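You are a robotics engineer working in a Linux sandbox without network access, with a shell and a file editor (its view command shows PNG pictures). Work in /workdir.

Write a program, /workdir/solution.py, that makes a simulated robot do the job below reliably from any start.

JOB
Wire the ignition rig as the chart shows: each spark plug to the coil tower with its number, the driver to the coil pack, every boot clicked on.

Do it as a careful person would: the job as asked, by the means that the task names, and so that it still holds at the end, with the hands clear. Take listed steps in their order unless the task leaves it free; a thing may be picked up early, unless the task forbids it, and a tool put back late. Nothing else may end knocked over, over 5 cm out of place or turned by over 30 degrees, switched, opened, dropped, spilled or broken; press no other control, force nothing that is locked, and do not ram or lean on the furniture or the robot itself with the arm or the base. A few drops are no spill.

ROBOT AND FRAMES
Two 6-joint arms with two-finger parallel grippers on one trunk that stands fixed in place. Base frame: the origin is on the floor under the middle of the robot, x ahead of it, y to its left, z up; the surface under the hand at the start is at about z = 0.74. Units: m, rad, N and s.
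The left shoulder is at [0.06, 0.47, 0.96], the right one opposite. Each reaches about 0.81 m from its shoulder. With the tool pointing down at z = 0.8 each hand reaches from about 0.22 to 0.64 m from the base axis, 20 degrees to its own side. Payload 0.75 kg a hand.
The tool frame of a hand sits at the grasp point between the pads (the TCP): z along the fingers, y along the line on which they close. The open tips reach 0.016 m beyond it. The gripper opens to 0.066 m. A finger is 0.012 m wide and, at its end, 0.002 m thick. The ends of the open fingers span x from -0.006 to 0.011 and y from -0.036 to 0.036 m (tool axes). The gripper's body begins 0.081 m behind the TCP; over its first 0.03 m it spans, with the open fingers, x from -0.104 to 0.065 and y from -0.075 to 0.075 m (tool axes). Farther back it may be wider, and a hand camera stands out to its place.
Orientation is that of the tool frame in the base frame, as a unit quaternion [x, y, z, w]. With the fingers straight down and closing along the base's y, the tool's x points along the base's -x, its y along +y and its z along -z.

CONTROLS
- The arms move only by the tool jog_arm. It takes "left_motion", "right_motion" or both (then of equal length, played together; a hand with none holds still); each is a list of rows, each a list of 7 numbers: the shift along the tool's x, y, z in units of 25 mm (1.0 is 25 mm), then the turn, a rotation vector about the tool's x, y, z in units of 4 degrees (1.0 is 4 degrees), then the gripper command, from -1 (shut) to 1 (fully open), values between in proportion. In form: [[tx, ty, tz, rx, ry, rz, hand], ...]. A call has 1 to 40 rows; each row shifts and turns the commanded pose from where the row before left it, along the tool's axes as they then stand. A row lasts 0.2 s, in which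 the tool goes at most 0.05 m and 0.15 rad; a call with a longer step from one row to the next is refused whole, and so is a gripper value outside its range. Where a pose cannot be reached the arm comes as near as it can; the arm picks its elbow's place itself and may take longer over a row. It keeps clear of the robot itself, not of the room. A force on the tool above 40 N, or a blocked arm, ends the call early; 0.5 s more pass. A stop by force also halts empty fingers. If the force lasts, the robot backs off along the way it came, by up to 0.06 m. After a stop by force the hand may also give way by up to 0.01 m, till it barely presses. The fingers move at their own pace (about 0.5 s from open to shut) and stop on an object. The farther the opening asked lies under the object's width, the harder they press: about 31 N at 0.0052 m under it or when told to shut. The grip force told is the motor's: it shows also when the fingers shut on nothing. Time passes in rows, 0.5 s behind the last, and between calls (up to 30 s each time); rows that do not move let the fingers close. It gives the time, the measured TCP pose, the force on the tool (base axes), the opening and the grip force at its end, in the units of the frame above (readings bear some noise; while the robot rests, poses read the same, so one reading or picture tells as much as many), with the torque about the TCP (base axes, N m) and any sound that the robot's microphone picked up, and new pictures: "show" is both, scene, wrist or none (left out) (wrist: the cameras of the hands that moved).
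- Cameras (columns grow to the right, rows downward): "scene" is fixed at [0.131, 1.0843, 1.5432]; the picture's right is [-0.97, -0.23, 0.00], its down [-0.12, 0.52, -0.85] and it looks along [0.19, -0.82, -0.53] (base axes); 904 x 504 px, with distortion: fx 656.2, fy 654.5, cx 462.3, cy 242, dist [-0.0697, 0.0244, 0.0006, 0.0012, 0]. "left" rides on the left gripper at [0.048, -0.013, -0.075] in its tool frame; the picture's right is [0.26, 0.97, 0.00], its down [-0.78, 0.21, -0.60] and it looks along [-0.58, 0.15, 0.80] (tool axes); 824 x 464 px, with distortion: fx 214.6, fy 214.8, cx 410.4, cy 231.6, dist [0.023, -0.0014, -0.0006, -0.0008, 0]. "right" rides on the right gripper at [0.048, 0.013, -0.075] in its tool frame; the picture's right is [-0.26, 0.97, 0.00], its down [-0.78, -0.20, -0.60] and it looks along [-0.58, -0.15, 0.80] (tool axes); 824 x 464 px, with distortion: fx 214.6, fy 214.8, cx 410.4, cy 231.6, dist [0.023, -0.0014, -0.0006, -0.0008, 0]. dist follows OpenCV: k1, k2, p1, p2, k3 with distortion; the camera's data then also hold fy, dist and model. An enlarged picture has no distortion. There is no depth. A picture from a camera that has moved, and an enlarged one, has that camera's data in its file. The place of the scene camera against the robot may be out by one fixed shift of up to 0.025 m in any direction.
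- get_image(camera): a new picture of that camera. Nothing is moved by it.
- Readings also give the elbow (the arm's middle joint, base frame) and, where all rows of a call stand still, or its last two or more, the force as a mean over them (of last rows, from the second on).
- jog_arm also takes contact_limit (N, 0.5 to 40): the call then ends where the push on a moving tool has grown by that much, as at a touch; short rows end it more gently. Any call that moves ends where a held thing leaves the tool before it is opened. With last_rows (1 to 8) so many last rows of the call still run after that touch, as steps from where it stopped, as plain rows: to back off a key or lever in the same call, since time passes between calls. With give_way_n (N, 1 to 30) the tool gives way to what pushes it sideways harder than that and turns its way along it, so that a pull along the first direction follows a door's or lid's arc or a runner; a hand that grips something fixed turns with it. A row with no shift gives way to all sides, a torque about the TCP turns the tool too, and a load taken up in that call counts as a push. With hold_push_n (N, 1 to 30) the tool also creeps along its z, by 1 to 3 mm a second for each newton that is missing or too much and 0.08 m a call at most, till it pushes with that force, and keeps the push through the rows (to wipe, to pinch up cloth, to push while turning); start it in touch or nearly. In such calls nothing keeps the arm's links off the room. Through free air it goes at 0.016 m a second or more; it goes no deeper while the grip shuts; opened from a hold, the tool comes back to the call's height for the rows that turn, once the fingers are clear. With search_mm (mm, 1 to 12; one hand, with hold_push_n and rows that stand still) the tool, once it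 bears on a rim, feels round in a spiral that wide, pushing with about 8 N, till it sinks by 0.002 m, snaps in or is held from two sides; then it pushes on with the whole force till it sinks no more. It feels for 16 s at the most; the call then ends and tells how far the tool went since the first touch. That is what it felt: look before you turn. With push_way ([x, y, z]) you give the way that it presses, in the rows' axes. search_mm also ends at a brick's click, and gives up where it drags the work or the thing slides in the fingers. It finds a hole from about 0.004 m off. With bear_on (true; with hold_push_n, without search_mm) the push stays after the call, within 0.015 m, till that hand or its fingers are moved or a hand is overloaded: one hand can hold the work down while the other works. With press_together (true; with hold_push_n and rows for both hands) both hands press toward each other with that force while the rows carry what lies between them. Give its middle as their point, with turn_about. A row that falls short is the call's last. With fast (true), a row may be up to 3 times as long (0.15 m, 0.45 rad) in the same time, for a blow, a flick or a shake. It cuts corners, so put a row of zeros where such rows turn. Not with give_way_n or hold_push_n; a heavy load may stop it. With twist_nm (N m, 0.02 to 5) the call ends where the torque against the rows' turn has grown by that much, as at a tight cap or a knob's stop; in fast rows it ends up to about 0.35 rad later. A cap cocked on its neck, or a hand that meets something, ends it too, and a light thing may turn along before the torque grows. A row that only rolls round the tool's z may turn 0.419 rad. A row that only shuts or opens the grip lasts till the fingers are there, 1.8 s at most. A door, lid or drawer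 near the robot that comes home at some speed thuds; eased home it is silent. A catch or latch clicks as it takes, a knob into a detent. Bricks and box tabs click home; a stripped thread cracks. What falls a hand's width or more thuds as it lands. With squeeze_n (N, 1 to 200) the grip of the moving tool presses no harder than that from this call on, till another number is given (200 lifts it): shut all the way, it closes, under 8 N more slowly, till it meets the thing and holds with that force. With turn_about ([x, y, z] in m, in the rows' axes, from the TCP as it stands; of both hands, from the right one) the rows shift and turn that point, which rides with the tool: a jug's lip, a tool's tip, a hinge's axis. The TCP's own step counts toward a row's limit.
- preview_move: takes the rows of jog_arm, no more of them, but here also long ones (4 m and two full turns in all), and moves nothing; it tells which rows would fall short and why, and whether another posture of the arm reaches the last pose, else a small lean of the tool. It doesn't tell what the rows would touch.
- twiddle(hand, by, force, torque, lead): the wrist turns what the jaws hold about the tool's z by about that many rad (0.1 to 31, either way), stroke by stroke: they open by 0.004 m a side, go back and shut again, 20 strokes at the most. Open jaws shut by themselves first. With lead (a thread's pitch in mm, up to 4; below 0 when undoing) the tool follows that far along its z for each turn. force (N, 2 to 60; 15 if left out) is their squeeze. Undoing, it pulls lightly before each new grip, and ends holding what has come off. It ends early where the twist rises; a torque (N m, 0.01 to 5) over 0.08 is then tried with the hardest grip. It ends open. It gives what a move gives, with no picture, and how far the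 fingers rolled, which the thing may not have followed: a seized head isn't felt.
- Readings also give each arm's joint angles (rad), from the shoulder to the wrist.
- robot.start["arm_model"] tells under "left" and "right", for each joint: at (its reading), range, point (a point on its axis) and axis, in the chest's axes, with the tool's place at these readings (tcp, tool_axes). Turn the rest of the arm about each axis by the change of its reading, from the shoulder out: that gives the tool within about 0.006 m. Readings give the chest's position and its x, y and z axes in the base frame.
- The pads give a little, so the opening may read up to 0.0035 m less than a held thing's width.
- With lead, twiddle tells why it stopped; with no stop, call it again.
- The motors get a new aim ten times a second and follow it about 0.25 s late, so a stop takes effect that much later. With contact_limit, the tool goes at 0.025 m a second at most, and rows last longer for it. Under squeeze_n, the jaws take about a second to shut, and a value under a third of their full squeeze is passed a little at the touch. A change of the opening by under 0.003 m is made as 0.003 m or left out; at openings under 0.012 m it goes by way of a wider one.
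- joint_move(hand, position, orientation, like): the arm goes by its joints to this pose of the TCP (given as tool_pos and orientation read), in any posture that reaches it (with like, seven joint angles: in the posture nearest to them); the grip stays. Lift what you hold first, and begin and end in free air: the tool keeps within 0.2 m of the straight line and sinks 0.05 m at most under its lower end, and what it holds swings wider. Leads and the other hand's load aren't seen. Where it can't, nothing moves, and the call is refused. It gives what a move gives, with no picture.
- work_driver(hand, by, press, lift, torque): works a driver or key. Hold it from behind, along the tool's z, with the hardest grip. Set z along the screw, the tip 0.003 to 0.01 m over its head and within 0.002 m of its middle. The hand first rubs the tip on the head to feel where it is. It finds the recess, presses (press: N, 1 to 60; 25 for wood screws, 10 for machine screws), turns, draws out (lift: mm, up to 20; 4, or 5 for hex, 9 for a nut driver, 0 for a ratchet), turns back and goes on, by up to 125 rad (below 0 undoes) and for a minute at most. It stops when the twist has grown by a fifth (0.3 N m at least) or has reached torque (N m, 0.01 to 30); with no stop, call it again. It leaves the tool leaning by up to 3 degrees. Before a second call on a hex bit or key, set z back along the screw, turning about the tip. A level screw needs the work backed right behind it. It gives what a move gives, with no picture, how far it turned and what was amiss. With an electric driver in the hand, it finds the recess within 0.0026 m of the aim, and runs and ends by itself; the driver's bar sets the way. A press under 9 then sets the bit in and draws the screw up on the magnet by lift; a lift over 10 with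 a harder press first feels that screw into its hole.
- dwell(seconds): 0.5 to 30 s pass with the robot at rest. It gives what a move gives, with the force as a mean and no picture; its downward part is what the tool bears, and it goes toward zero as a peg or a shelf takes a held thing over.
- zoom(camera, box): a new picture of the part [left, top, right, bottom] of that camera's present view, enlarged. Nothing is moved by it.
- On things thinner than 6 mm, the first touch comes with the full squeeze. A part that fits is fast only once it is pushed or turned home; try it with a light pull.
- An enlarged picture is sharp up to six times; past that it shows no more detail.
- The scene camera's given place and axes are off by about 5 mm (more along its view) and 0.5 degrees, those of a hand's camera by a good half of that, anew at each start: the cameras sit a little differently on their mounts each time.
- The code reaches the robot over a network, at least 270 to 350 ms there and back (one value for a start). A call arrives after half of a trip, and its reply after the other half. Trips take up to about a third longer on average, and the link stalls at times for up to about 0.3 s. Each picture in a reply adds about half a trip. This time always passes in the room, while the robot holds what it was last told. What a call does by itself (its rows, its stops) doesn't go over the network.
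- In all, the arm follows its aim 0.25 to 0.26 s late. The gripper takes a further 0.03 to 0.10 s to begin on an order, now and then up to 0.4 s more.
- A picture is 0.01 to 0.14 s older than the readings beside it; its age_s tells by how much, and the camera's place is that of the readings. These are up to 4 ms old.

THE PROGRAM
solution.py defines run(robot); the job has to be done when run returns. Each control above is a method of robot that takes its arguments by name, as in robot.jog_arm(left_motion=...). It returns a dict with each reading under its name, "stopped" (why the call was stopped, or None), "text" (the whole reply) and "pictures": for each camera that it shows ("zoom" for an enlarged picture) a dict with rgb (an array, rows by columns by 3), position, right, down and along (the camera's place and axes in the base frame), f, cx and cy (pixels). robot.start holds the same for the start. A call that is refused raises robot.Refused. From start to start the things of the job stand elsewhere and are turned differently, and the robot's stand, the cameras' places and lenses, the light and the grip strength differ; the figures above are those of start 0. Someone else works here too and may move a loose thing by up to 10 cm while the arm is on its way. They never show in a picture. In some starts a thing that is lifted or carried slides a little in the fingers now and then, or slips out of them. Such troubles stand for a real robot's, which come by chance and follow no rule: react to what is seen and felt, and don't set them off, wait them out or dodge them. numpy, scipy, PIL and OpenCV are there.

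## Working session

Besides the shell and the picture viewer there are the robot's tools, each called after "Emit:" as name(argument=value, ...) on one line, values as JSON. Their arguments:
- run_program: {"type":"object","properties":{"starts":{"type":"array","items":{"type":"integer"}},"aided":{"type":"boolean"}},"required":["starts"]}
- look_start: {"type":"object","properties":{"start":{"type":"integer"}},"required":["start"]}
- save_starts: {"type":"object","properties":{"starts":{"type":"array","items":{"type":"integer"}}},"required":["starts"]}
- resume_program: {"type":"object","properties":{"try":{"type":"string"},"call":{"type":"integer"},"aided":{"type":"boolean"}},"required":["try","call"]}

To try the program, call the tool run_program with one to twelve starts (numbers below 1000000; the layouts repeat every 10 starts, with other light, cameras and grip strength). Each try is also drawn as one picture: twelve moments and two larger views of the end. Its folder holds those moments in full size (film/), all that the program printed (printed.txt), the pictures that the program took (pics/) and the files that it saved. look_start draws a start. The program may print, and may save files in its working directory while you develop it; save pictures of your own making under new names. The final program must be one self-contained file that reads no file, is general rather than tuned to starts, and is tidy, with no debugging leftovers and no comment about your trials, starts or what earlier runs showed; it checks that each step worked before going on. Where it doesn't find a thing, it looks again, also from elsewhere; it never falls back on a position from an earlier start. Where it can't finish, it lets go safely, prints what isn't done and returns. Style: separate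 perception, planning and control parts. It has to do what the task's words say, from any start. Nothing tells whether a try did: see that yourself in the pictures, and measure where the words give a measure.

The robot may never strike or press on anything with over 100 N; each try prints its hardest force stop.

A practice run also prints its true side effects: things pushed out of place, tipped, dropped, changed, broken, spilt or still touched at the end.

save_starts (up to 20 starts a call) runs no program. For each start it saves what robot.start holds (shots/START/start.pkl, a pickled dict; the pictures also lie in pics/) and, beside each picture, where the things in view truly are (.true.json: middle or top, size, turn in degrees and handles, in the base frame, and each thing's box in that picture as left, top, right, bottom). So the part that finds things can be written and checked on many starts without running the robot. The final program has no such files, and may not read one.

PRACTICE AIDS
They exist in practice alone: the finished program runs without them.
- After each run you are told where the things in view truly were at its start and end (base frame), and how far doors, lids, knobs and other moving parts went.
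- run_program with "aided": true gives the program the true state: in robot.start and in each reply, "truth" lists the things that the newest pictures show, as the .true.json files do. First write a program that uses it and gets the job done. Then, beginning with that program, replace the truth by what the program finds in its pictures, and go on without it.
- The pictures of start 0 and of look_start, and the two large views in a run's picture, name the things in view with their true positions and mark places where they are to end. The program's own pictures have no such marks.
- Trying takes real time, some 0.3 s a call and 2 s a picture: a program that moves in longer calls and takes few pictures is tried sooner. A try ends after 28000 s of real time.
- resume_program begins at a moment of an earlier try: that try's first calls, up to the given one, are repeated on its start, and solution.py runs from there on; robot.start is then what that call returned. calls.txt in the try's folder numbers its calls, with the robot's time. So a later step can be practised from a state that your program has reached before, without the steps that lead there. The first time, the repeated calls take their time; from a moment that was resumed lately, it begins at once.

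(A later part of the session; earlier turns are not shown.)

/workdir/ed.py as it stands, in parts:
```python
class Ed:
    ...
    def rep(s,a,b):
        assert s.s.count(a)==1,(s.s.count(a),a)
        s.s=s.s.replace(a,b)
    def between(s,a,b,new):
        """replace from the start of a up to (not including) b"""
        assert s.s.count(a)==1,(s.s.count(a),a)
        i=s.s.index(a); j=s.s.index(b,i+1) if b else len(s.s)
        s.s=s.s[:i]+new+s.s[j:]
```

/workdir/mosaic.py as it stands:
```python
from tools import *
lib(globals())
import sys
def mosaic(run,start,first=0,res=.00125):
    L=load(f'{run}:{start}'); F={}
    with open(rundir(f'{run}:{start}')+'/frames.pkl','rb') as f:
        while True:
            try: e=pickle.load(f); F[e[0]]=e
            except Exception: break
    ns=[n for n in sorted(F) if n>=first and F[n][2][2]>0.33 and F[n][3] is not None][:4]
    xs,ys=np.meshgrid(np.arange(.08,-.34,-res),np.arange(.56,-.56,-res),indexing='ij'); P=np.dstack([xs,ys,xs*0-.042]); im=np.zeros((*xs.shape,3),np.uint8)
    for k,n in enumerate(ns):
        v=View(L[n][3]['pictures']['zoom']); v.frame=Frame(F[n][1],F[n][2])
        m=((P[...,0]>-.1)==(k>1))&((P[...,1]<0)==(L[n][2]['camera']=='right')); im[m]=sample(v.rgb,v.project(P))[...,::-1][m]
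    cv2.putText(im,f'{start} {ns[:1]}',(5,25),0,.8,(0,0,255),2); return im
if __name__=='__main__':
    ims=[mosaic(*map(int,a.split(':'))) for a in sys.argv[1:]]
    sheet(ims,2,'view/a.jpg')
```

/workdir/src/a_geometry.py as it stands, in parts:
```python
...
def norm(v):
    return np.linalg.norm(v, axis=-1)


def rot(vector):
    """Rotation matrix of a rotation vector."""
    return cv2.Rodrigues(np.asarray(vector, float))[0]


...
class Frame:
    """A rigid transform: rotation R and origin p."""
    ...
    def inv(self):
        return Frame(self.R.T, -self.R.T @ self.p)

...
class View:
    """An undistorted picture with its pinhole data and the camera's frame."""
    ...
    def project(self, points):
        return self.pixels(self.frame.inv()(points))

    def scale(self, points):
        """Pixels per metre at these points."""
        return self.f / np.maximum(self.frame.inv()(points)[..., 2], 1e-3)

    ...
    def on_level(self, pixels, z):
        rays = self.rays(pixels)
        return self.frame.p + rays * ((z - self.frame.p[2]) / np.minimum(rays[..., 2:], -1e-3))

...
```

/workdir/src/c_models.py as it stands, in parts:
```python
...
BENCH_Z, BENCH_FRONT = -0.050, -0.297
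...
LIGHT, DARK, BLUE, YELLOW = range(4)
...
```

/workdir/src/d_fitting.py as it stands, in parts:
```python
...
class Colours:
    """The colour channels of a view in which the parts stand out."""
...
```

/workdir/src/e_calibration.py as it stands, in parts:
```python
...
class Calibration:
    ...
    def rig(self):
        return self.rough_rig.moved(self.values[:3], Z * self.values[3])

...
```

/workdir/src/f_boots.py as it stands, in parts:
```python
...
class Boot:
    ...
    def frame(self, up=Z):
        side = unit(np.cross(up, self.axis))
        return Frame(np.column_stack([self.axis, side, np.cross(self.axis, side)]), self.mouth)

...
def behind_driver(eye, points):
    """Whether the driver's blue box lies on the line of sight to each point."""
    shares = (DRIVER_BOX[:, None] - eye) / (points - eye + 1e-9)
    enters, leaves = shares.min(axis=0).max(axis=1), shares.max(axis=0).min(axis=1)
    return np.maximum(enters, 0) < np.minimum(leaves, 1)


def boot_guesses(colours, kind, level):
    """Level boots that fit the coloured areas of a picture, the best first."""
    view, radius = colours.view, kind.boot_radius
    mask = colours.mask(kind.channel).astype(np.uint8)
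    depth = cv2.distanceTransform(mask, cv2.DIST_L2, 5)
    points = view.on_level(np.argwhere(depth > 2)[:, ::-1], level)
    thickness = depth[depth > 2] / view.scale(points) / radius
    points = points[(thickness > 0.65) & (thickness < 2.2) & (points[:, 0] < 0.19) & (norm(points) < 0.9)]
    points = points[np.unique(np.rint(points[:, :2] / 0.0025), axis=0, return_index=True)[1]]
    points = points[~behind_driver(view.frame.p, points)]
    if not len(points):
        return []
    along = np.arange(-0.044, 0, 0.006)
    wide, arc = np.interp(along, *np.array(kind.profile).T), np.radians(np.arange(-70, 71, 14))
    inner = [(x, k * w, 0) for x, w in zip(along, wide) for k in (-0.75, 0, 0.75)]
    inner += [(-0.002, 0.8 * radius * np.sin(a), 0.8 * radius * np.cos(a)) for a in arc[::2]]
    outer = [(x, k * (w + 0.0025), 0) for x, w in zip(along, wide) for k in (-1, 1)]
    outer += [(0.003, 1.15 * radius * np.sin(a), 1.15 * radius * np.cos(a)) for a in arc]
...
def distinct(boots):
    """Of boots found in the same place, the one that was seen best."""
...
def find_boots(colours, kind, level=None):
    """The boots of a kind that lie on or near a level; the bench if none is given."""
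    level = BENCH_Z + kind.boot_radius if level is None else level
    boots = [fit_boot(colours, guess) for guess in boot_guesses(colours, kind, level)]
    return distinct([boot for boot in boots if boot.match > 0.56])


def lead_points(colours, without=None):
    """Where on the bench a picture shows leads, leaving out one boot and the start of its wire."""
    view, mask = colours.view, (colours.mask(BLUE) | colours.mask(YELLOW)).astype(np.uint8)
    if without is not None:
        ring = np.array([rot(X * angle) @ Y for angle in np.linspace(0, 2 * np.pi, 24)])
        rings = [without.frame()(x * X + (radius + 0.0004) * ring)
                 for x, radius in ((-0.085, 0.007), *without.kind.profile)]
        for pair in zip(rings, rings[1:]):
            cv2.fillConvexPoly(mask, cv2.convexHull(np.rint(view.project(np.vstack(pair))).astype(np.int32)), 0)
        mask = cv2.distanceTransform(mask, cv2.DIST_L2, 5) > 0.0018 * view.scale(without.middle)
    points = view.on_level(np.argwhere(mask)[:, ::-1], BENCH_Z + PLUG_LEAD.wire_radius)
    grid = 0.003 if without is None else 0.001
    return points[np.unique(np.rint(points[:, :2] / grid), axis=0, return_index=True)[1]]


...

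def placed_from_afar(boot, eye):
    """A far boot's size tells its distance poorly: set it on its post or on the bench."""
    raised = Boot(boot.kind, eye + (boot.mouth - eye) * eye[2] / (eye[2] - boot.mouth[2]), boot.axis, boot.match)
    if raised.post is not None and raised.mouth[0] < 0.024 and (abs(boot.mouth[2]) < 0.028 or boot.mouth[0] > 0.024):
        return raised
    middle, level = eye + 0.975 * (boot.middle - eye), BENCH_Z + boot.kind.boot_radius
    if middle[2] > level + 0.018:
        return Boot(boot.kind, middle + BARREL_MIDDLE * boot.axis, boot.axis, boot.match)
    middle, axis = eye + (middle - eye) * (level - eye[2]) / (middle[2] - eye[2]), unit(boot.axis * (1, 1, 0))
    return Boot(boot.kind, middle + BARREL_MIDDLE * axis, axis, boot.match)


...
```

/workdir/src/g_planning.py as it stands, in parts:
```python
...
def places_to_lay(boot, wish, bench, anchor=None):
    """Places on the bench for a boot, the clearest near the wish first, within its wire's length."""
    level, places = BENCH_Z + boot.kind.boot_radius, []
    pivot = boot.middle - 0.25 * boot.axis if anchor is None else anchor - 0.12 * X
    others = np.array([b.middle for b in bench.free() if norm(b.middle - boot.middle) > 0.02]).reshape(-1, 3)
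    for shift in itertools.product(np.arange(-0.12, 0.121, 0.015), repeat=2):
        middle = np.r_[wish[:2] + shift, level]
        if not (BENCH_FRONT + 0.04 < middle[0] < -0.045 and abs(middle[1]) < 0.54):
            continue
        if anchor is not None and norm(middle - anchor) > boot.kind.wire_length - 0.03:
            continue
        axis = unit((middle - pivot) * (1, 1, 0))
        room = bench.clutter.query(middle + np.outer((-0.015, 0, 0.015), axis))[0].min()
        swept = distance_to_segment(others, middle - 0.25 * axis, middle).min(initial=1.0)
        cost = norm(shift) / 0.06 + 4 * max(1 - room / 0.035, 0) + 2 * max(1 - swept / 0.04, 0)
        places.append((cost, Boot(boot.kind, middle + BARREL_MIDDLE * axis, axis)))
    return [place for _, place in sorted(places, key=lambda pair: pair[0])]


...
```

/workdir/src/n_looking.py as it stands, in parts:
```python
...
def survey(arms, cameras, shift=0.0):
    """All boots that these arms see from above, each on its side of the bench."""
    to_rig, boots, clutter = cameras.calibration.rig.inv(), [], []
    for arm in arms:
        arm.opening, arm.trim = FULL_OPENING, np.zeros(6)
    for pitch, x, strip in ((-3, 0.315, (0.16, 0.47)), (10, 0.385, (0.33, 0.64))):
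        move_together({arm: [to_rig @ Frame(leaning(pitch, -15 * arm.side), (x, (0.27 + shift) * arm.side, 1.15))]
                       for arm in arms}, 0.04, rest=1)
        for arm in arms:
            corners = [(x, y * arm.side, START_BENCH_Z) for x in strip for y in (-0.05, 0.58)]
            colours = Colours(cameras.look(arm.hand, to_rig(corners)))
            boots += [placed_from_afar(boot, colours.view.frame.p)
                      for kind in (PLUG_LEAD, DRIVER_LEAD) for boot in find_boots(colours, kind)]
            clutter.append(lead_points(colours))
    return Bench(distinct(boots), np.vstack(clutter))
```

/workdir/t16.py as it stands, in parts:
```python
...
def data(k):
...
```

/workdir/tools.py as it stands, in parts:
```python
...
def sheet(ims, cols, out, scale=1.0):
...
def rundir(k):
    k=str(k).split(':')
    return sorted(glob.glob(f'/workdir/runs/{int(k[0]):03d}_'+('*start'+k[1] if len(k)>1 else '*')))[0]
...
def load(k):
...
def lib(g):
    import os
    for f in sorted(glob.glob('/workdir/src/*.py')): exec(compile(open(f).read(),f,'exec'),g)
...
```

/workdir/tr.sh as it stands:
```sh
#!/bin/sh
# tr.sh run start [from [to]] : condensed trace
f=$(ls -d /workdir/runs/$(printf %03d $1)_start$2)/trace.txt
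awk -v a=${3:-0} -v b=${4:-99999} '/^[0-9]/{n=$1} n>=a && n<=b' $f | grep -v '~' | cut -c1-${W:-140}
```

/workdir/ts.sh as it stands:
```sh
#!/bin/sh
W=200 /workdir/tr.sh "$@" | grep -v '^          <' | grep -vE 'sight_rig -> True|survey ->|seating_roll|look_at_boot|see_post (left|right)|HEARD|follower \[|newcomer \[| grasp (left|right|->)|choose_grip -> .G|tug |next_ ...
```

View /workdir/runs/016_start57/film.png

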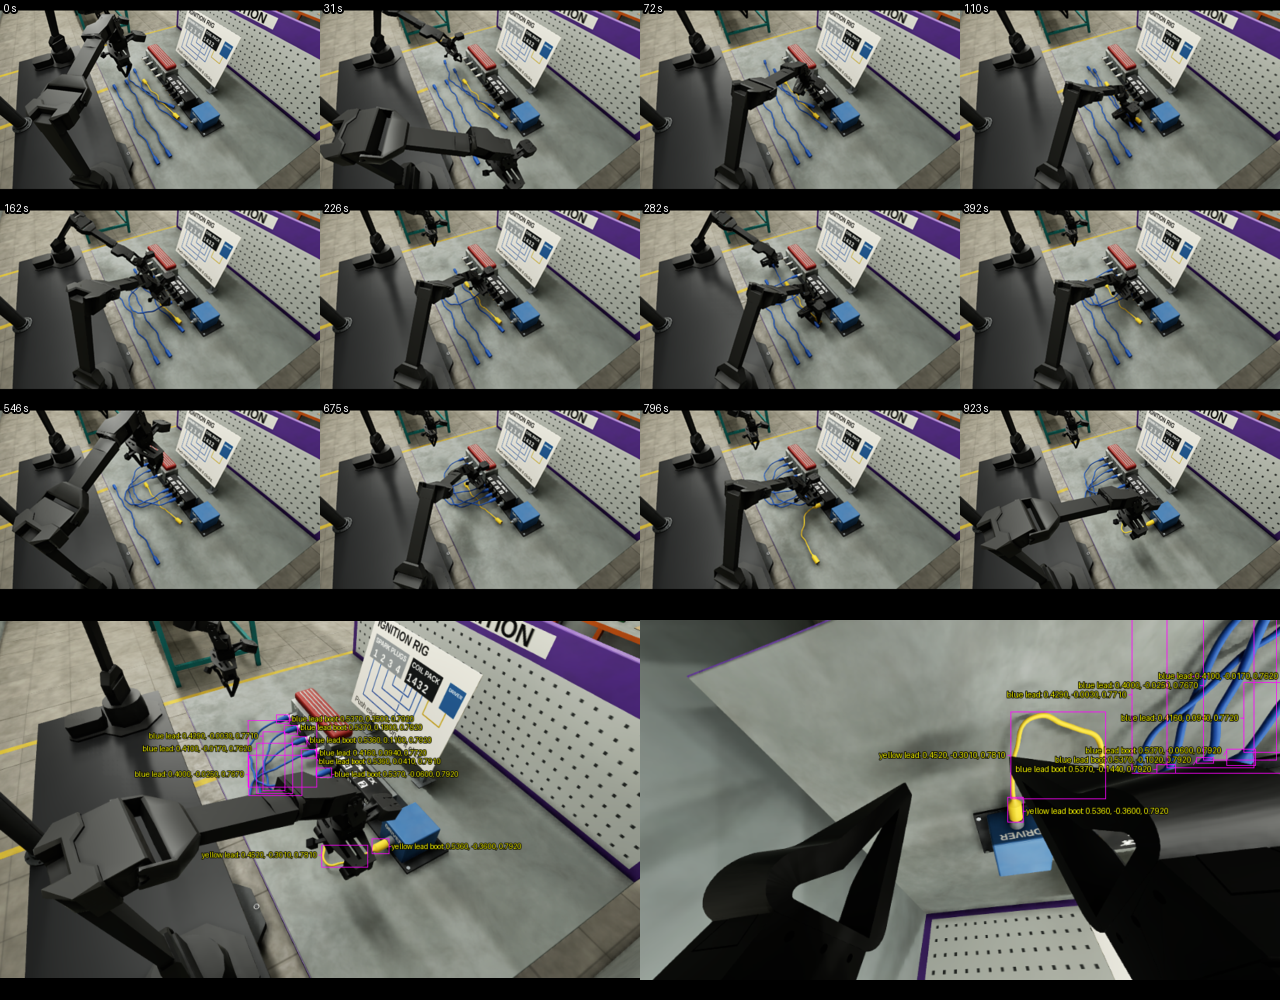

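```bash
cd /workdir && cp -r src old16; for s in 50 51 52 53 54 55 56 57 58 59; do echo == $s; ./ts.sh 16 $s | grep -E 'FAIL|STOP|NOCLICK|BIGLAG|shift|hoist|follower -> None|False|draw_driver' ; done
```

```text
== 50
480 draw_driver_lead <y [ -42 -323 -38] [ 4 -57 0] 0.97> 0.3500
== 51
419 sight_rig -> False [ 1 1 0 1 -1 2] 15
460 draw_driver_lead <y [ -23 -381 -38] [ 4 -57 0] 0.96> 0.3500
== 52
437 send -> STOP [15. 0 -0] [0 0] [-1 -2 1] [0. 0. 0. 0. 0. 0.] -1  1 (right hand): 40N
452 draw_driver_lead <y [ -59 -319 -38] [ 0 -57 0] 0.96> 0.3500
== 53
480 draw_driver_lead <y [ -11 -271 -38] [ 8 -57 0] 0.89> 0.3500
== 54
37 shift <b [-106. 175 -40] [-5 57 0] 0.94> left None 0.0220
77 shift <b [-16 -95. -40] [ 15 -55 0] 0.76> right None 0.0220
203 PUSH 5 NOCLICK
226 PUSH 5 NOCLICK
381 sight_rig -> False [0. 0. 0. 0. 0. 0.] 14
548 draw_driver_lead <y [ 9. -293 -38] [ 8 -57 0] 0.87> 0.3500
== 55
417 sight_rig -> False [ 1 1 -0 -2 0 2] 15
460 draw_driver_lead <y [ -33 -282 -38] [ 1 -57 0] 0.89> 0.3500
== 56
460 draw_driver_lead <y [ -22 -361 -38] [ 3 -57 0] 0.96> 0.3500
== 57
35 shift <b [ -1 -148 -40] [ 30 -49 0] 0.98> right None 0.0220
486 draw_driver_lead <y [ -24 -257 -38] [ 16 -55 0] 0.98> 0.3500
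== 58
37 draw_driver_lead <y [ -50 -254 -38] [-10 -56 0] 0.96> 0.0900
158 shift <b [ -8 -230 -40] [ 9 -57 0] 0.95> right None 0.0220
443 sight_rig -> False [ 1. -0 -1 -2 0 -1] 13
483 draw_driver_lead <y [-267 -275 -38] [-20 -54 0] 0.96> 0.3500
== 59
459 draw_driver_lead <y [ -7 -272 -38] [ 4 -57 0] 0.92> 0.3500
```

```bash
cd /workdir && for r in "16 58" "14 38" "15 48"; do echo == $r; ./tr.sh $r 0 520 | grep -E '^ +<y|carry|draw_driver|lay_down ->|DROP| take (l|r)' | sed -E 's/\.[0-9]?([] ])/\1/g; s/ +/ /g' | awk '{k=$0; sub(/ [01]\.[0-9]+>.*/,"",k); if(!(k in s)){print; s[k]=1}}' | cut -c1-70 | head -50; done; python mosaic.py 16:58:30 16:58:150 16:58:270 16:58:370 16:58:476 15:48:98
```

```text
== 16 58
 <y [20 94 7] [14 55 9] 0.98> None
 <y [ -50 -254 -38] [-10 -56 0] 0.96> None
37 draw_driver_lead <y [ -50 -254 -38] [-10 -56 0] 0.96> 0.0900
51 lay_down -> <y [ -57 -344 -38] [ -9 -57 0] 1.00>
 <y [ -1 22 -38] [ 6 57 0] 0.98> None
 <y [ -57 -345 -38] [ -8 -57 0] 0.98> None
57 take left <b [-55 160 -40] [ 6 57 0] 0.92>
 <y [ -0 22 -38] [ 6 57 0] 0.87> None
 <y [ -57 -344 -38] [ -9 -57 0] 0.98> None
76 take right <b [-104 -391 -40] [ -4 -57 0] 0.99>
86 carry 3 5
 <y [ -57 -345 -38] [ -9 -57 0] 0.98> None
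158 take right <b [ -8 -230 -40] [ 9 -57 0] 0.95>
172 lay_down -> <b [ -97 -294 -40] [ -9 -57 0] 1.00>
 <y [-38 16 -38] [22 53 0] 0.94> None
 <y [-39 11 -38] [21 53 0] 0.94> None
192 take left <b [-84 260 -40] [-3 57 0] 0.97>
203 carry 2 6
 <y [-100 39 -38] [45 35 0] 1.00> None
 <y [-189 -298 -38] [ 10 -56 0] 0.97> None
278 take right <b [-117 -229 -40] [ 5 -57 0] 0.96>
 <y [-137 63 -38] [15 55 0] 0.99> None
 <y [-145 63 -38] [12 56 0] 0.99> None
297 take left <b [-164 325 -40] [-6 57 0] 0.82>
307 carry 1 7
 <y [-269 -274 -38] [-21 -53 0] 0.97> None
381 take right <b [-238 -174 -40] [ 0 -57 0] 0.84>
400 take left <b [-235 383 -40] [ 0 57 0] 0.95>
410 carry 0 4
 <y [-267 -275 -38] [-20 -54 0] 0.96> None
483 draw_driver_lead <y [-267 -275 -38] [-20 -54 0] 0.96> 0.3500
497 lay_down -> <y [-159 -546 -38] [ 2 -57 0] 1.00>
 <y [-134 -174 -38] [ 9 57 0] 0.90> None
 <y [-143 -546 -38] [ 6 -57 0] 0.88> None
504 take right <y [-134 -174 -38] [ 9 57 0] 0.90>
== 14 38
 <y [20 94 5] [14 55 10] 0.99> None
 <y [ -51 -253 -38] [-10 -56 0] 0.98> None
35 draw_driver_lead <y [ -51 -253 -38] [-10 -56 0] 0.98> 0.0900
49 lay_down -> <y [ -57 -343 -38] [ -8 -57 0] 1.00>
 <y [ -0 23 -38] [ 6 57 0] 0.98> None
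 <y [ -62 -343 -38] [ -9 -57 0] 0.98> None
55 take left <b [-56 161 -40] [ 6 57 0] 0.94>
 <y [ -1 21 -38] [ 5 57 0] 0.90> None
 <y [ -61 -343 -38] [ -9 -57 0] 0.98> None
 <y [ -1 22 -38] [ 7 57 0] 0.88> None
 <y [ -63 -344 -38] [-10 -56 0] 0.97> None
74 take right <b [-106 -390 -40] [ -4 -57 0] 0.99>
84 carry 3 5
 <y [ -0 23 -38] [ 7 57 0] 0.99> None
159 take right <b [ -10 -228 -40] [ 10 -56 0] 0.95>
173 lay_down -> <b [ -97 -291 -40] [ -8 -57 0] 1.00>
 <y [-37 20 -38] [23 52 0] 0.98> None
 <y [-44 7 -38] [23 53 0] 0.99> None
192 take left <b [-84 262 -40] [-2 57 0] 0.98>
202 carry 2 6
 <y [-138 68 -38] [20 54 0] 1.00> None
 <y [-226 -286 -38] [ -8 -57 0] 0.98> None
281 take right <b [-239 -173 -40] [ 0 -57 0] 0.90>
 <y [-137 67 -38] [17 55 0] 1.00> None
 <y [-137 68 -38] [17 55 0] 1.00> None
300 take left <b [-236 382 -40] [ 0 57 0] 0.95>
310 carry 1 7
 <y [-139 73 -38] [17 55 0] 0.64> None
 <y [-227 -288 -38] [ -9 -57 0] 0.97> None
389 take right <b [-118 -229 -40] [ 6 -57 0] 0.98>
 <y [-137 68 -38] [16 55 0] 0.63> None
 <y [-137 67 -38] [16 55 0] 0.64> None
408 take left <b [-164 324 -40] [-5 57 0] 0.84>
418 carry 0 4
 <y [-164 111 -38] [-10 -56 0] 0.87> None
 <y [-240 -222 -38] [-16 -55 0] 0.86> None
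496 draw_driver_lead <y [-240 -222 -38] [-16 -55 0] 0.86> 0.3500
510 lay_down -> <y [-159 -546 -38] [ 1 -57 0] 1.00>
 <y [-189 -172 -38] [-6 57 0] 0.97> None
 <y [-164 -544 -38] [ 2 -57 0] 0.87> None
517 take right <y [-189 -172 -38] [-6 57 0] 0.97>
== 15 48
 <y [24 91 0] [16 55 7] 0.95> None
 <y [ -50 -254 -38] [-10 -56 0] 0.97> None
53 lay_down -> <b [-101 482 -33] [18 54 0] 1.00>
 <y [24 91 0] [16 54 7] 0.94> None
 <y [ -50 -255 -38] [-11 -56 0] 0.97> None
75 lay_down -> <y [-136 -328 -31] [-22 -53 0] 1.00>
 <y [ 3 17 -38] [25 51 0] 0.99> None
 <y [-131 -326 -38] [-18 -54 0] 0.98> None
97 lay_down -> <b [-130 -91 -33] [ 22 -53 0] 1.00>
 <y [-132 -327 -38] [-18 -54 0] 0.99> None
119 lay_down -> <b [-165 -256 -40] [ 5 -57 0] 1.00>
 <y [ 3 17 -38] [25 52 0] 0.99> None
 <y [-131 -327 -38] [-18 -54 0] 0.99> None
125 take left <b [-55 160 -40] [ 5 57 0] 0.92>
 <y [ 3 16 -38] [23 52 0] 0.88> None
 <y [ 2 16 -38] [23 52 0] 0.88> None
145 take right <b [-104 -393 -40] [ -3 -57 0] 0.88>
155 carry 3 5
 <y [-31 23 -38] [56 12 0] 0.99> None
228 take right <b [ -3 -228 -40] [ 18 -54 0] 0.98>
242 lay_down -> <b [ -63 -277 -40] [ 4 -57 0] 1.00>
 <y [-38 -21 -38] [57 -2 0] 0.98> None
261 take left <b [-92 275 -40] [ 0 57 0] 0.92>
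271 carry 2 6
311 DROP right <b [-34 -84 0] [57 0 0] 0.87>
 <y [-101 2 -38] [57 2 0] 0.97> None
328 take right <b [ -89 -199 -40] [ 35 -45 0] 0.98>
 <y [-103 2 -38] [57 2 0] 0.96> None
377 take right <b [-120 -231 -40] [ 5 -57 0] 0.95>
 <y [-102 1 -38] [57 3 0] 0.93> None
 <y [-102 -35 -38] [57 -9 0] 0.91> None
396 take left <b [-163 323 -40] [-4 57 0] 0.80>
406 carry 1 7
414 DROP left <b [-20 240 -1] [57 0 0] 0.87>
460 lay_down -> <b [ -92 -366 -40] [ 28 -50 0] 1.00>
499 lay_down -> <b [-93 275 -40] [22 53 0] 1.00>
520 take left <b [-100 275 -40] [17 55 0] 0.85>
```

View /workdir/view/a.jpg

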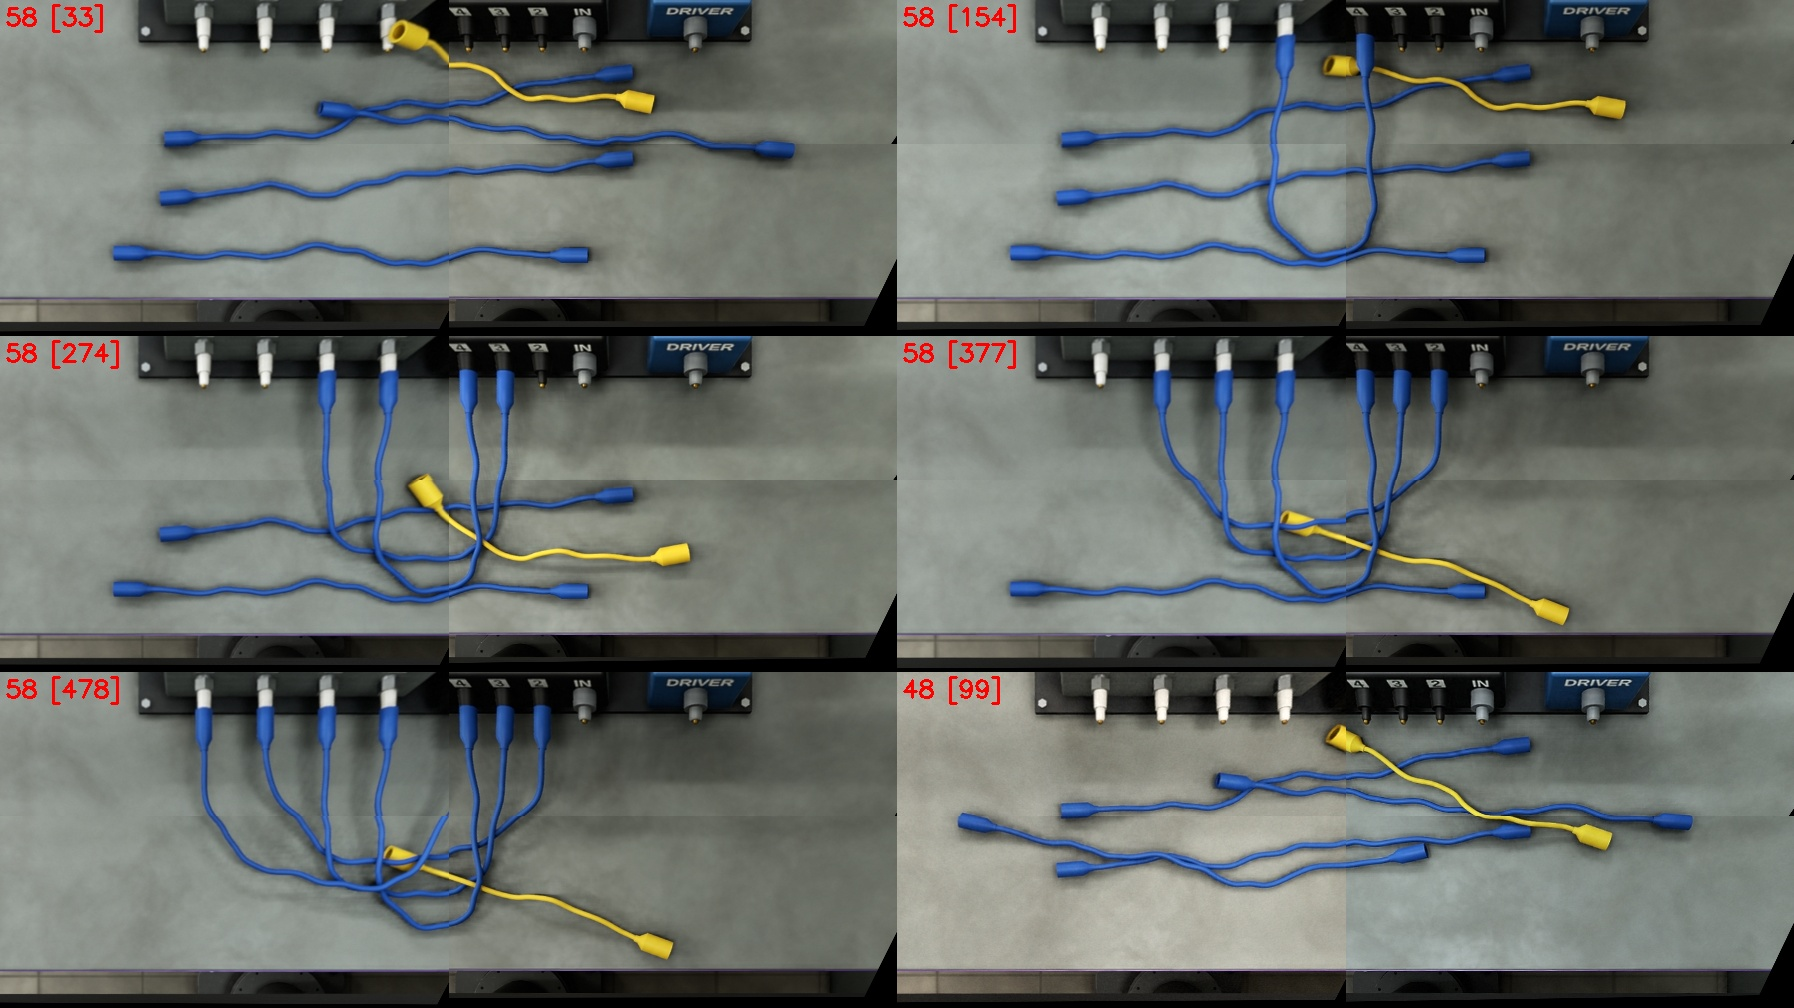

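```bash
cd /workdir
cat mosaic.py; sed -n 1,95p src/a_geometry.py; grep -n "class Colours" -A32 src/d_fitting.py
```

```text
from tools import *
lib(globals())
import sys
def mosaic(run,start,first=0,res=.00125):
    L=load(f'{run}:{start}'); F={}
    with open(rundir(f'{run}:{start}')+'/frames.pkl','rb') as f:
        while True:
            try: e=pickle.load(f); F[e[0]]=e
            except Exception: break
    ns=[n for n in sorted(F) if n>=first and F[n][2][2]>0.33 and F[n][3] is not None][:4]
    xs,ys=np.meshgrid(np.arange(.08,-.34,-res),np.arange(.56,-.56,-res),indexing='ij'); P=np.dstack([xs,ys,xs*0-.042]); im=np.zeros((*xs.shape,3),np.uint8)
    for k,n in enumerate(ns):
        v=View(L[n][3]['pictures']['zoom']); v.frame=Frame(F[n][1],F[n][2])
        m=((P[...,0]>-.1)==(k>1))&((P[...,1]<0)==(L[n][2]['camera']=='right')); im[m]=sample(v.rgb,v.project(P))[...,::-1][m]
    cv2.putText(im,f'{start} {ns[:1]}',(5,25),0,.8,(0,0,255),2); return im
if __name__=='__main__':
    ims=[mosaic(*map(int,a.split(':'))) for a in sys.argv[1:]]
    sheet(ims,2,'view/a.jpg')
import contextlib
import functools
import itertools
from dataclasses import dataclass, replace

import cv2
import numpy as np
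from scipy.optimize import linear_sum_assignment
from scipy.spatial import cKDTree
from scipy.spatial.transform import Rotation

# ======================================================================================
# Geometry
# ======================================================================================

X, Y, Z = np.eye(3)


def unit(v):
    v = np.asarray(v, float)
    return v / np.maximum(np.linalg.norm(v, axis=-1, keepdims=True), 1e-12)


def norm(v):
    return np.linalg.norm(v, axis=-1)


def rot(vector):
    """Rotation matrix of a rotation vector."""
    return cv2.Rodrigues(np.asarray(vector, float))[0]


def rotvec(matrix):
    return Rotation.from_matrix(matrix).as_rotvec()


class Frame:
    """A rigid transform: rotation R and origin p."""

    def __init__(self, R=np.eye(3), p=(0.0, 0.0, 0.0)):
        self.R, self.p = np.array(R, float), np.array(p, float)

    def __matmul__(self, other):
        return Frame(self.R @ other.R, self.R @ other.p + self.p)

    def __call__(self, points):
        return np.asarray(points, float) @ self.R.T + self.p

    def inv(self):
        return Frame(self.R.T, -self.R.T @ self.p)

    def moved(self, shift=(0.0, 0.0, 0.0), turn=(0.0, 0.0, 0.0)):
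        """Shifted, and turned about its own origin, both in the outer axes."""
        return Frame(rot(turn) @ self.R, self.p + shift)

    def to(self, other):
        """The shift and turn (six numbers) with which moved() gives the other frame."""
        return np.r_[other.p - self.p, rotvec(other.R @ self.R.T)]


class View:
    """An undistorted picture with its pinhole data and the camera's frame."""

    def __init__(self, picture):
        self.rgb = np.ascontiguousarray(picture["rgb"])
        self.f, self.c = float(picture["f"]), np.array([picture["cx"], picture["cy"]], float)
        if picture.get("dist") is not None:
            lens = np.array([[self.f, 0, self.c[0]], [0, picture["fy"], self.c[1]], [0, 0, 1]])
            ideal = np.array([[self.f, 0, self.c[0]], [0, self.f, self.c[1]], [0, 0, 1]])
            self.rgb = cv2.undistort(self.rgb, lens, np.array(picture["dist"], float), None, ideal)
        axes = np.column_stack([picture[k] for k in ("right", "down", "along")])
        self.frame = Frame(Rotation.from_matrix(axes).as_matrix(), picture["position"])
        self.size = np.array(self.rgb.shape[1::-1])

    def pixels(self, local):
        """Pixels of points given in the camera's own frame."""
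        return self.c + self.f * local[..., :2] / np.maximum(local[..., 2:], 1e-3)

    def project(self, points):
        return self.pixels(self.frame.inv()(points))

    def scale(self, points):
        """Pixels per metre at these points."""
        return self.f / np.maximum(self.frame.inv()(points)[..., 2], 1e-3)

    def rays(self, pixels):
        flat = (np.asarray(pixels, float) - self.c) / self.f
        return unit(np.concatenate([flat, np.ones_like(flat[..., :1])], -1)) @ self.frame.R.T

    def on_level(self, pixels, z):
        rays = self.rays(pixels)
        return self.frame.p + rays * ((z - self.frame.p[2]) / np.minimum(rays[..., 2:], -1e-3))

    def inside(self, pixels, margin=0.0):
        return np.all((pixels >= margin) & (pixels <= self.size - 1 - margin), axis=-1)
17:class Colours:
18-    """The colour channels of a view in which the parts stand out."""
19-
20-    def __init__(self, view):
21-        self.view = view
22-        self.r, self.g, self.b = cv2.split(cv2.GaussianBlur(view.rgb.astype(np.float32), (0, 0), 0.9))
23-        self.light = (self.r + self.g + self.b) / 3
24-        self.gradients = {}
25-
26-    def gradient(self, channel):
27-        if channel not in self.gradients:
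28-            plane = {LIGHT: self.light, DARK: -self.light, BLUE: np.maximum(self.b - self.r, 0),
29-                     YELLOW: np.maximum(np.minimum(self.r, self.g) - self.b, 0)}[channel]
30-            self.gradients[channel] = np.dstack([cv2.Scharr(plane, cv2.CV_32F, 1, 0),
31-                                                 cv2.Scharr(plane, cv2.CV_32F, 0, 1)]) / 32
32-        return self.gradients[channel]
33-
34-    def mask(self, channel):
35-        r, g, b = self.r, self.g, self.b
36-        if channel == BLUE:
37-            return (b - r > 0.36 * b + 6) & (b - g > 0.2 * b + 2)
38-        return (g - b > 0.38 * g + 6) & (g > 0.68 * r) & (r > 0.8 * g)
39-
40-    def brass_spots(self):
41-        """Middles and radii of the small round brass-coloured spots."""
42-        mask = ((self.r - self.b > 0.45 * self.r + 5) & (self.g > 0.5 * self.r)
43-                & (self.g < 1.05 * self.r) & (self.r > 28))
44-        mask = cv2.morphologyEx(mask.astype(np.uint8), cv2.MORPH_CLOSE, np.ones((3, 3)))
45-        spots = []
46-        for contour in cv2.findContours(mask, cv2.RETR_EXTERNAL, cv2.CHAIN_APPROX_SIMPLE)[0]:
47-            hull = cv2.convexHull(contour)
48-            moments, radius = cv2.moments(hull), cv2.minEnclosingCircle(hull)[1]
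49-            if moments["m00"] > max(6.0, 0.55 * np.pi * radius ** 2):
```

```bash
cd /workdir && cat ed.py && python - <<'E'
from ed import Ed
with Ed('src/f_boots.py') as e:
    e.rep('''def boot_guesses(colours, kind, level):''','''def thinned(points, grid):
    return points[np.unique(np.rint(points[:, :2] / grid), axis=0, return_index=True)[1]]


def boot_guesses(colours, kind, level):''')
    e.rep('''    points = points[np.unique(np.rint(points[:, :2] / 0.0025), axis=0, return_index=True)[1]]
''','''    points = thinned(points, 0.0025)
''')
    e.between('def lead_points(','def placed_from_afar','''def lead_points(colours, kind):
    """Where on the bench a picture shows leads of a kind."""
    view, pixels = colours.view, np.argwhere(colours.mask(kind.channel))[:, ::-1]
    points = thinned(view.on_level(pixels, BENCH_Z + kind.wire_radius), 0.002)
    return points[(points[:, 0] > BENCH_FRONT + 0.008) & (points[:, 0] < 0.17) & ~behind_driver(view.frame.p, points)]


def wires_beside(colours, boot, heights):
    """Where other leads pass near a boot, at each height above the bench that they may have."""
    view, mask = colours.view, (colours.mask(BLUE) | colours.mask(YELLOW)).astype(np.uint8)
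    ring = np.array([rot(X * angle) @ Y for angle in np.linspace(0, 2 * np.pi, 24)])
    rings = [boot.frame()(x * X + (radius + 0.0004) * ring) for x, radius in ((-0.085, 0.007), *boot.kind.profile)]
    for pair in zip(rings, rings[1:]):
        cv2.fillConvexPoly(mask, cv2.convexHull(np.rint(view.project(np.vstack(pair))).astype(np.int32)), 0)
    pixels = np.argwhere(cv2.distanceTransform(mask, cv2.DIST_L2, 5) > 0.0018 * view.scale(boot.middle))[:, ::-1]
    points = thinned(view.on_level(pixels, BENCH_Z + PLUG_LEAD.wire_radius), 0.001)
    points = points[norm(points - boot.middle) < 0.07]
    rays = view.frame.p - points
    return np.vstack([points + rays * height / rays[:, 2:] for height in heights])


class Bench:
    """What a survey found: the boots, and the points that each kind of lead covers."""

    def __init__(self, boots, points):
        self.boots, self.leads = boots, {kind: cKDTree(points[kind]) for kind in points}

    def free(self, kind=None):
        return [boot for boot in self.boots if boot.post is None and kind in (None, boot.kind)]

    def on_post(self, post):
        return next((boot for boot in self.boots if boot.post == post), None)

    def room(self, points):
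        """How far these points are from any lead."""
        return min(lead.query(points)[0].min() for lead in self.leads.values())

    def crossings(self):
        """The points where the yellow lead meets a blue one."""
        yellow = self.leads[DRIVER_LEAD].data
        return yellow[self.leads[PLUG_LEAD].query(yellow)[0] < 0.005]

    def overhang(self, kind):
        """A wire that runs over the front edge, given as a boot that would follow on from it; or None."""
        lead, best, found = self.leads[kind], 0.0022, None
        ways = np.array([rot(Z * yaw) @ X for yaw in np.radians(np.arange(-72, 73, 4))])
        for start in lead.data[lead.data[:, 0] < BENCH_FRONT + 0.013]:
            misses = lead.query(start + np.multiply.outer(np.linspace(0, 0.07, 15), ways))[0].mean(axis=0)
            if misses.min() < best and all(norm(boot.middle - start) > 0.035 for boot in self.boots):
                best, way = misses.min(), ways[misses.argmin()]
                found = Boot(kind, np.r_[start[:2], BENCH_Z + PLUG_LEAD.boot_radius], -way)
        return found


''')
with Ed('src/n_looking.py') as e:
    e.rep('''    to_rig, boots, clutter = cameras.calibration.rig.inv(), [], []
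''','''    to_rig, boots, points = cameras.calibration.rig.inv(), [], {PLUG_LEAD: [], DRIVER_LEAD: []}
''')
    e.rep('''            boots += [placed_from_afar(boot, colours.view.frame.p)
                      for kind in (PLUG_LEAD, DRIVER_LEAD) for boot in find_boots(colours, kind)]
            clutter.append(lead_points(colours))
    return Bench(distinct(boots), np.vstack(clutter))''','''            for kind in points:
                boots += [placed_from_afar(boot, colours.view.frame.p) for boot in find_boots(colours, kind)]
                points[kind].append(lead_points(colours, kind))
    return Bench(distinct(boots), {kind: np.vstack(points[kind]) for kind in points})''')
with Ed('src/g_planning.py') as e:
    e.rep("room = bench.clutter.query(middle + np.outer((-0.015, 0, 0.015), axis))[0].min()","room = bench.room(middle + np.outer((-0.015, 0, 0.015), axis))")
E
grep -n "def placed_from_afar" -B3 -A2 src/f_boots.py
cat > t31.py <<'E'
from tools import *
lib(globals())
import sys
def frames(r):
    F={}
    with open(rundir(r)+'/frames.pkl','rb') as f:
        while True:
            try: e=pickle.load(f); F[e[0]]=e
            except Exception: return F
def bench_at(r,first):
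    L=load(r); F=frames(r); ns=[n for n in sorted(F) if n>=first and F[n][2][2]>0.33 and F[n][3] is not None][:4]
    boots=[]; P={PLUG_LEAD:[],DRIVER_LEAD:[]}; V=[]
    for n in ns:
        v=View(L[n][3]['pictures']['zoom']); v.frame=Frame(F[n][1],F[n][2]); c=Colours(v); V.append(v)
        for k in P: boots+=[placed_from_afar(b,v.frame.p) for b in find_boots(c,k)]; P[k].append(lead_points(c,k))
    return Bench(distinct(boots),{k:np.vstack(P[k]) for k in P}),V
if __name__=='__main__':
  ims=[]
  for r,first in [(f'16:{s}',0) for s in range(50,60)]+[('15:48',222),('15:49',99999)]:
    if first==99999:
        F=frames(r); first=[n for n in sorted(F) if F[n][2][2]>0.33][-4]
    b,V=bench_at(r,first); o=[b.overhang(k) for k in b.leads]
    print(r,len(b.boots),'cross',len(b.crossings()),[None if w is None else (w.mouth.round(3),w.axis.round(2)) for w in o])
    im=np.zeros((250,600,3),np.uint8); px=lambda p:(np.c_[(.6-p[:,1])*500,(.18-p[:,0])*500]).astype(int)
    for k,col in ((PLUG_LEAD,(255,120,0)),(DRIVER_LEAD,(0,255,255))):
        for u in px(b.leads[k].data): cv2.circle(im,tuple(u),0,col)
    for u in px(b.crossings()): cv2.circle(im,tuple(u),2,(0,0,255))
    v=V[-1]; w=v.rgb[...,::-1].copy()
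    for p in ((.12,-.49,-.04),(-.0,-.5,-.04)): cv2.circle(w,tuple(v.project(np.array(p)).astype(int)),14,(0,0,255),4)
    im[:92,:165]=cv2.resize(w,(165,92),interpolation=cv2.INTER_AREA); cv2.putText(im,r,(200,20),0,.6,(255,255,255)); ims.append(im)
  sheet(ims,3,'view/a.jpg')
E
python t31.py
```

```text
class Ed:
    def __init__(s,p): s.p='/workdir/'+p; s.s=open(s.p).read()
    def __enter__(s): return s
    def __exit__(s,t,*a):
        if t is None: open(s.p,'w').write(s.s)
    def rep(s,a,b):
        assert s.s.count(a)==1,(s.s.count(a),a)
        s.s=s.s.replace(a,b)
    def between(s,a,b,new):
        """replace from the start of a up to (not including) b"""
        assert s.s.count(a)==1,(s.s.count(a),a)
        i=s.s.index(a); j=s.s.index(b,i+1) if b else len(s.s)
        s.s=s.s[:i]+new+s.s[j:]
168-        return found
169-
170-
171:def placed_from_afar(boot, eye):
172-    """A far boot's size tells its distance poorly: set it on its post or on the bench."""
173-    raised = Boot(boot.kind, eye + (boot.mouth - eye) * eye[2] / (eye[2] - boot.mouth[2]), boot.axis, boot.match)
16:50 10 cross 72 [None, None]
16:51 10 cross 0 [None, None]
16:52 10 cross 106 [None, None]
16:53 10 cross 300 [None, None]
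16:54 9 cross 197 [None, None]
16:55 10 cross 0 [None, None]
16:56 10 cross 0 [None, None]
16:57 10 cross 295 [None, None]
16:58 10 cross 105 [None, None]
16:59 10 cross 0 [None, None]
15:48 9 cross 625 [None, (array([-0.29, -0.01, -0.04]), array([-0.98, -0.21, -0.  ]))]
15:49 9 cross 934 [None, (array([-0.29, -0.1 , -0.04]), array([-0.96,  0.28, -0.  ]))]
```

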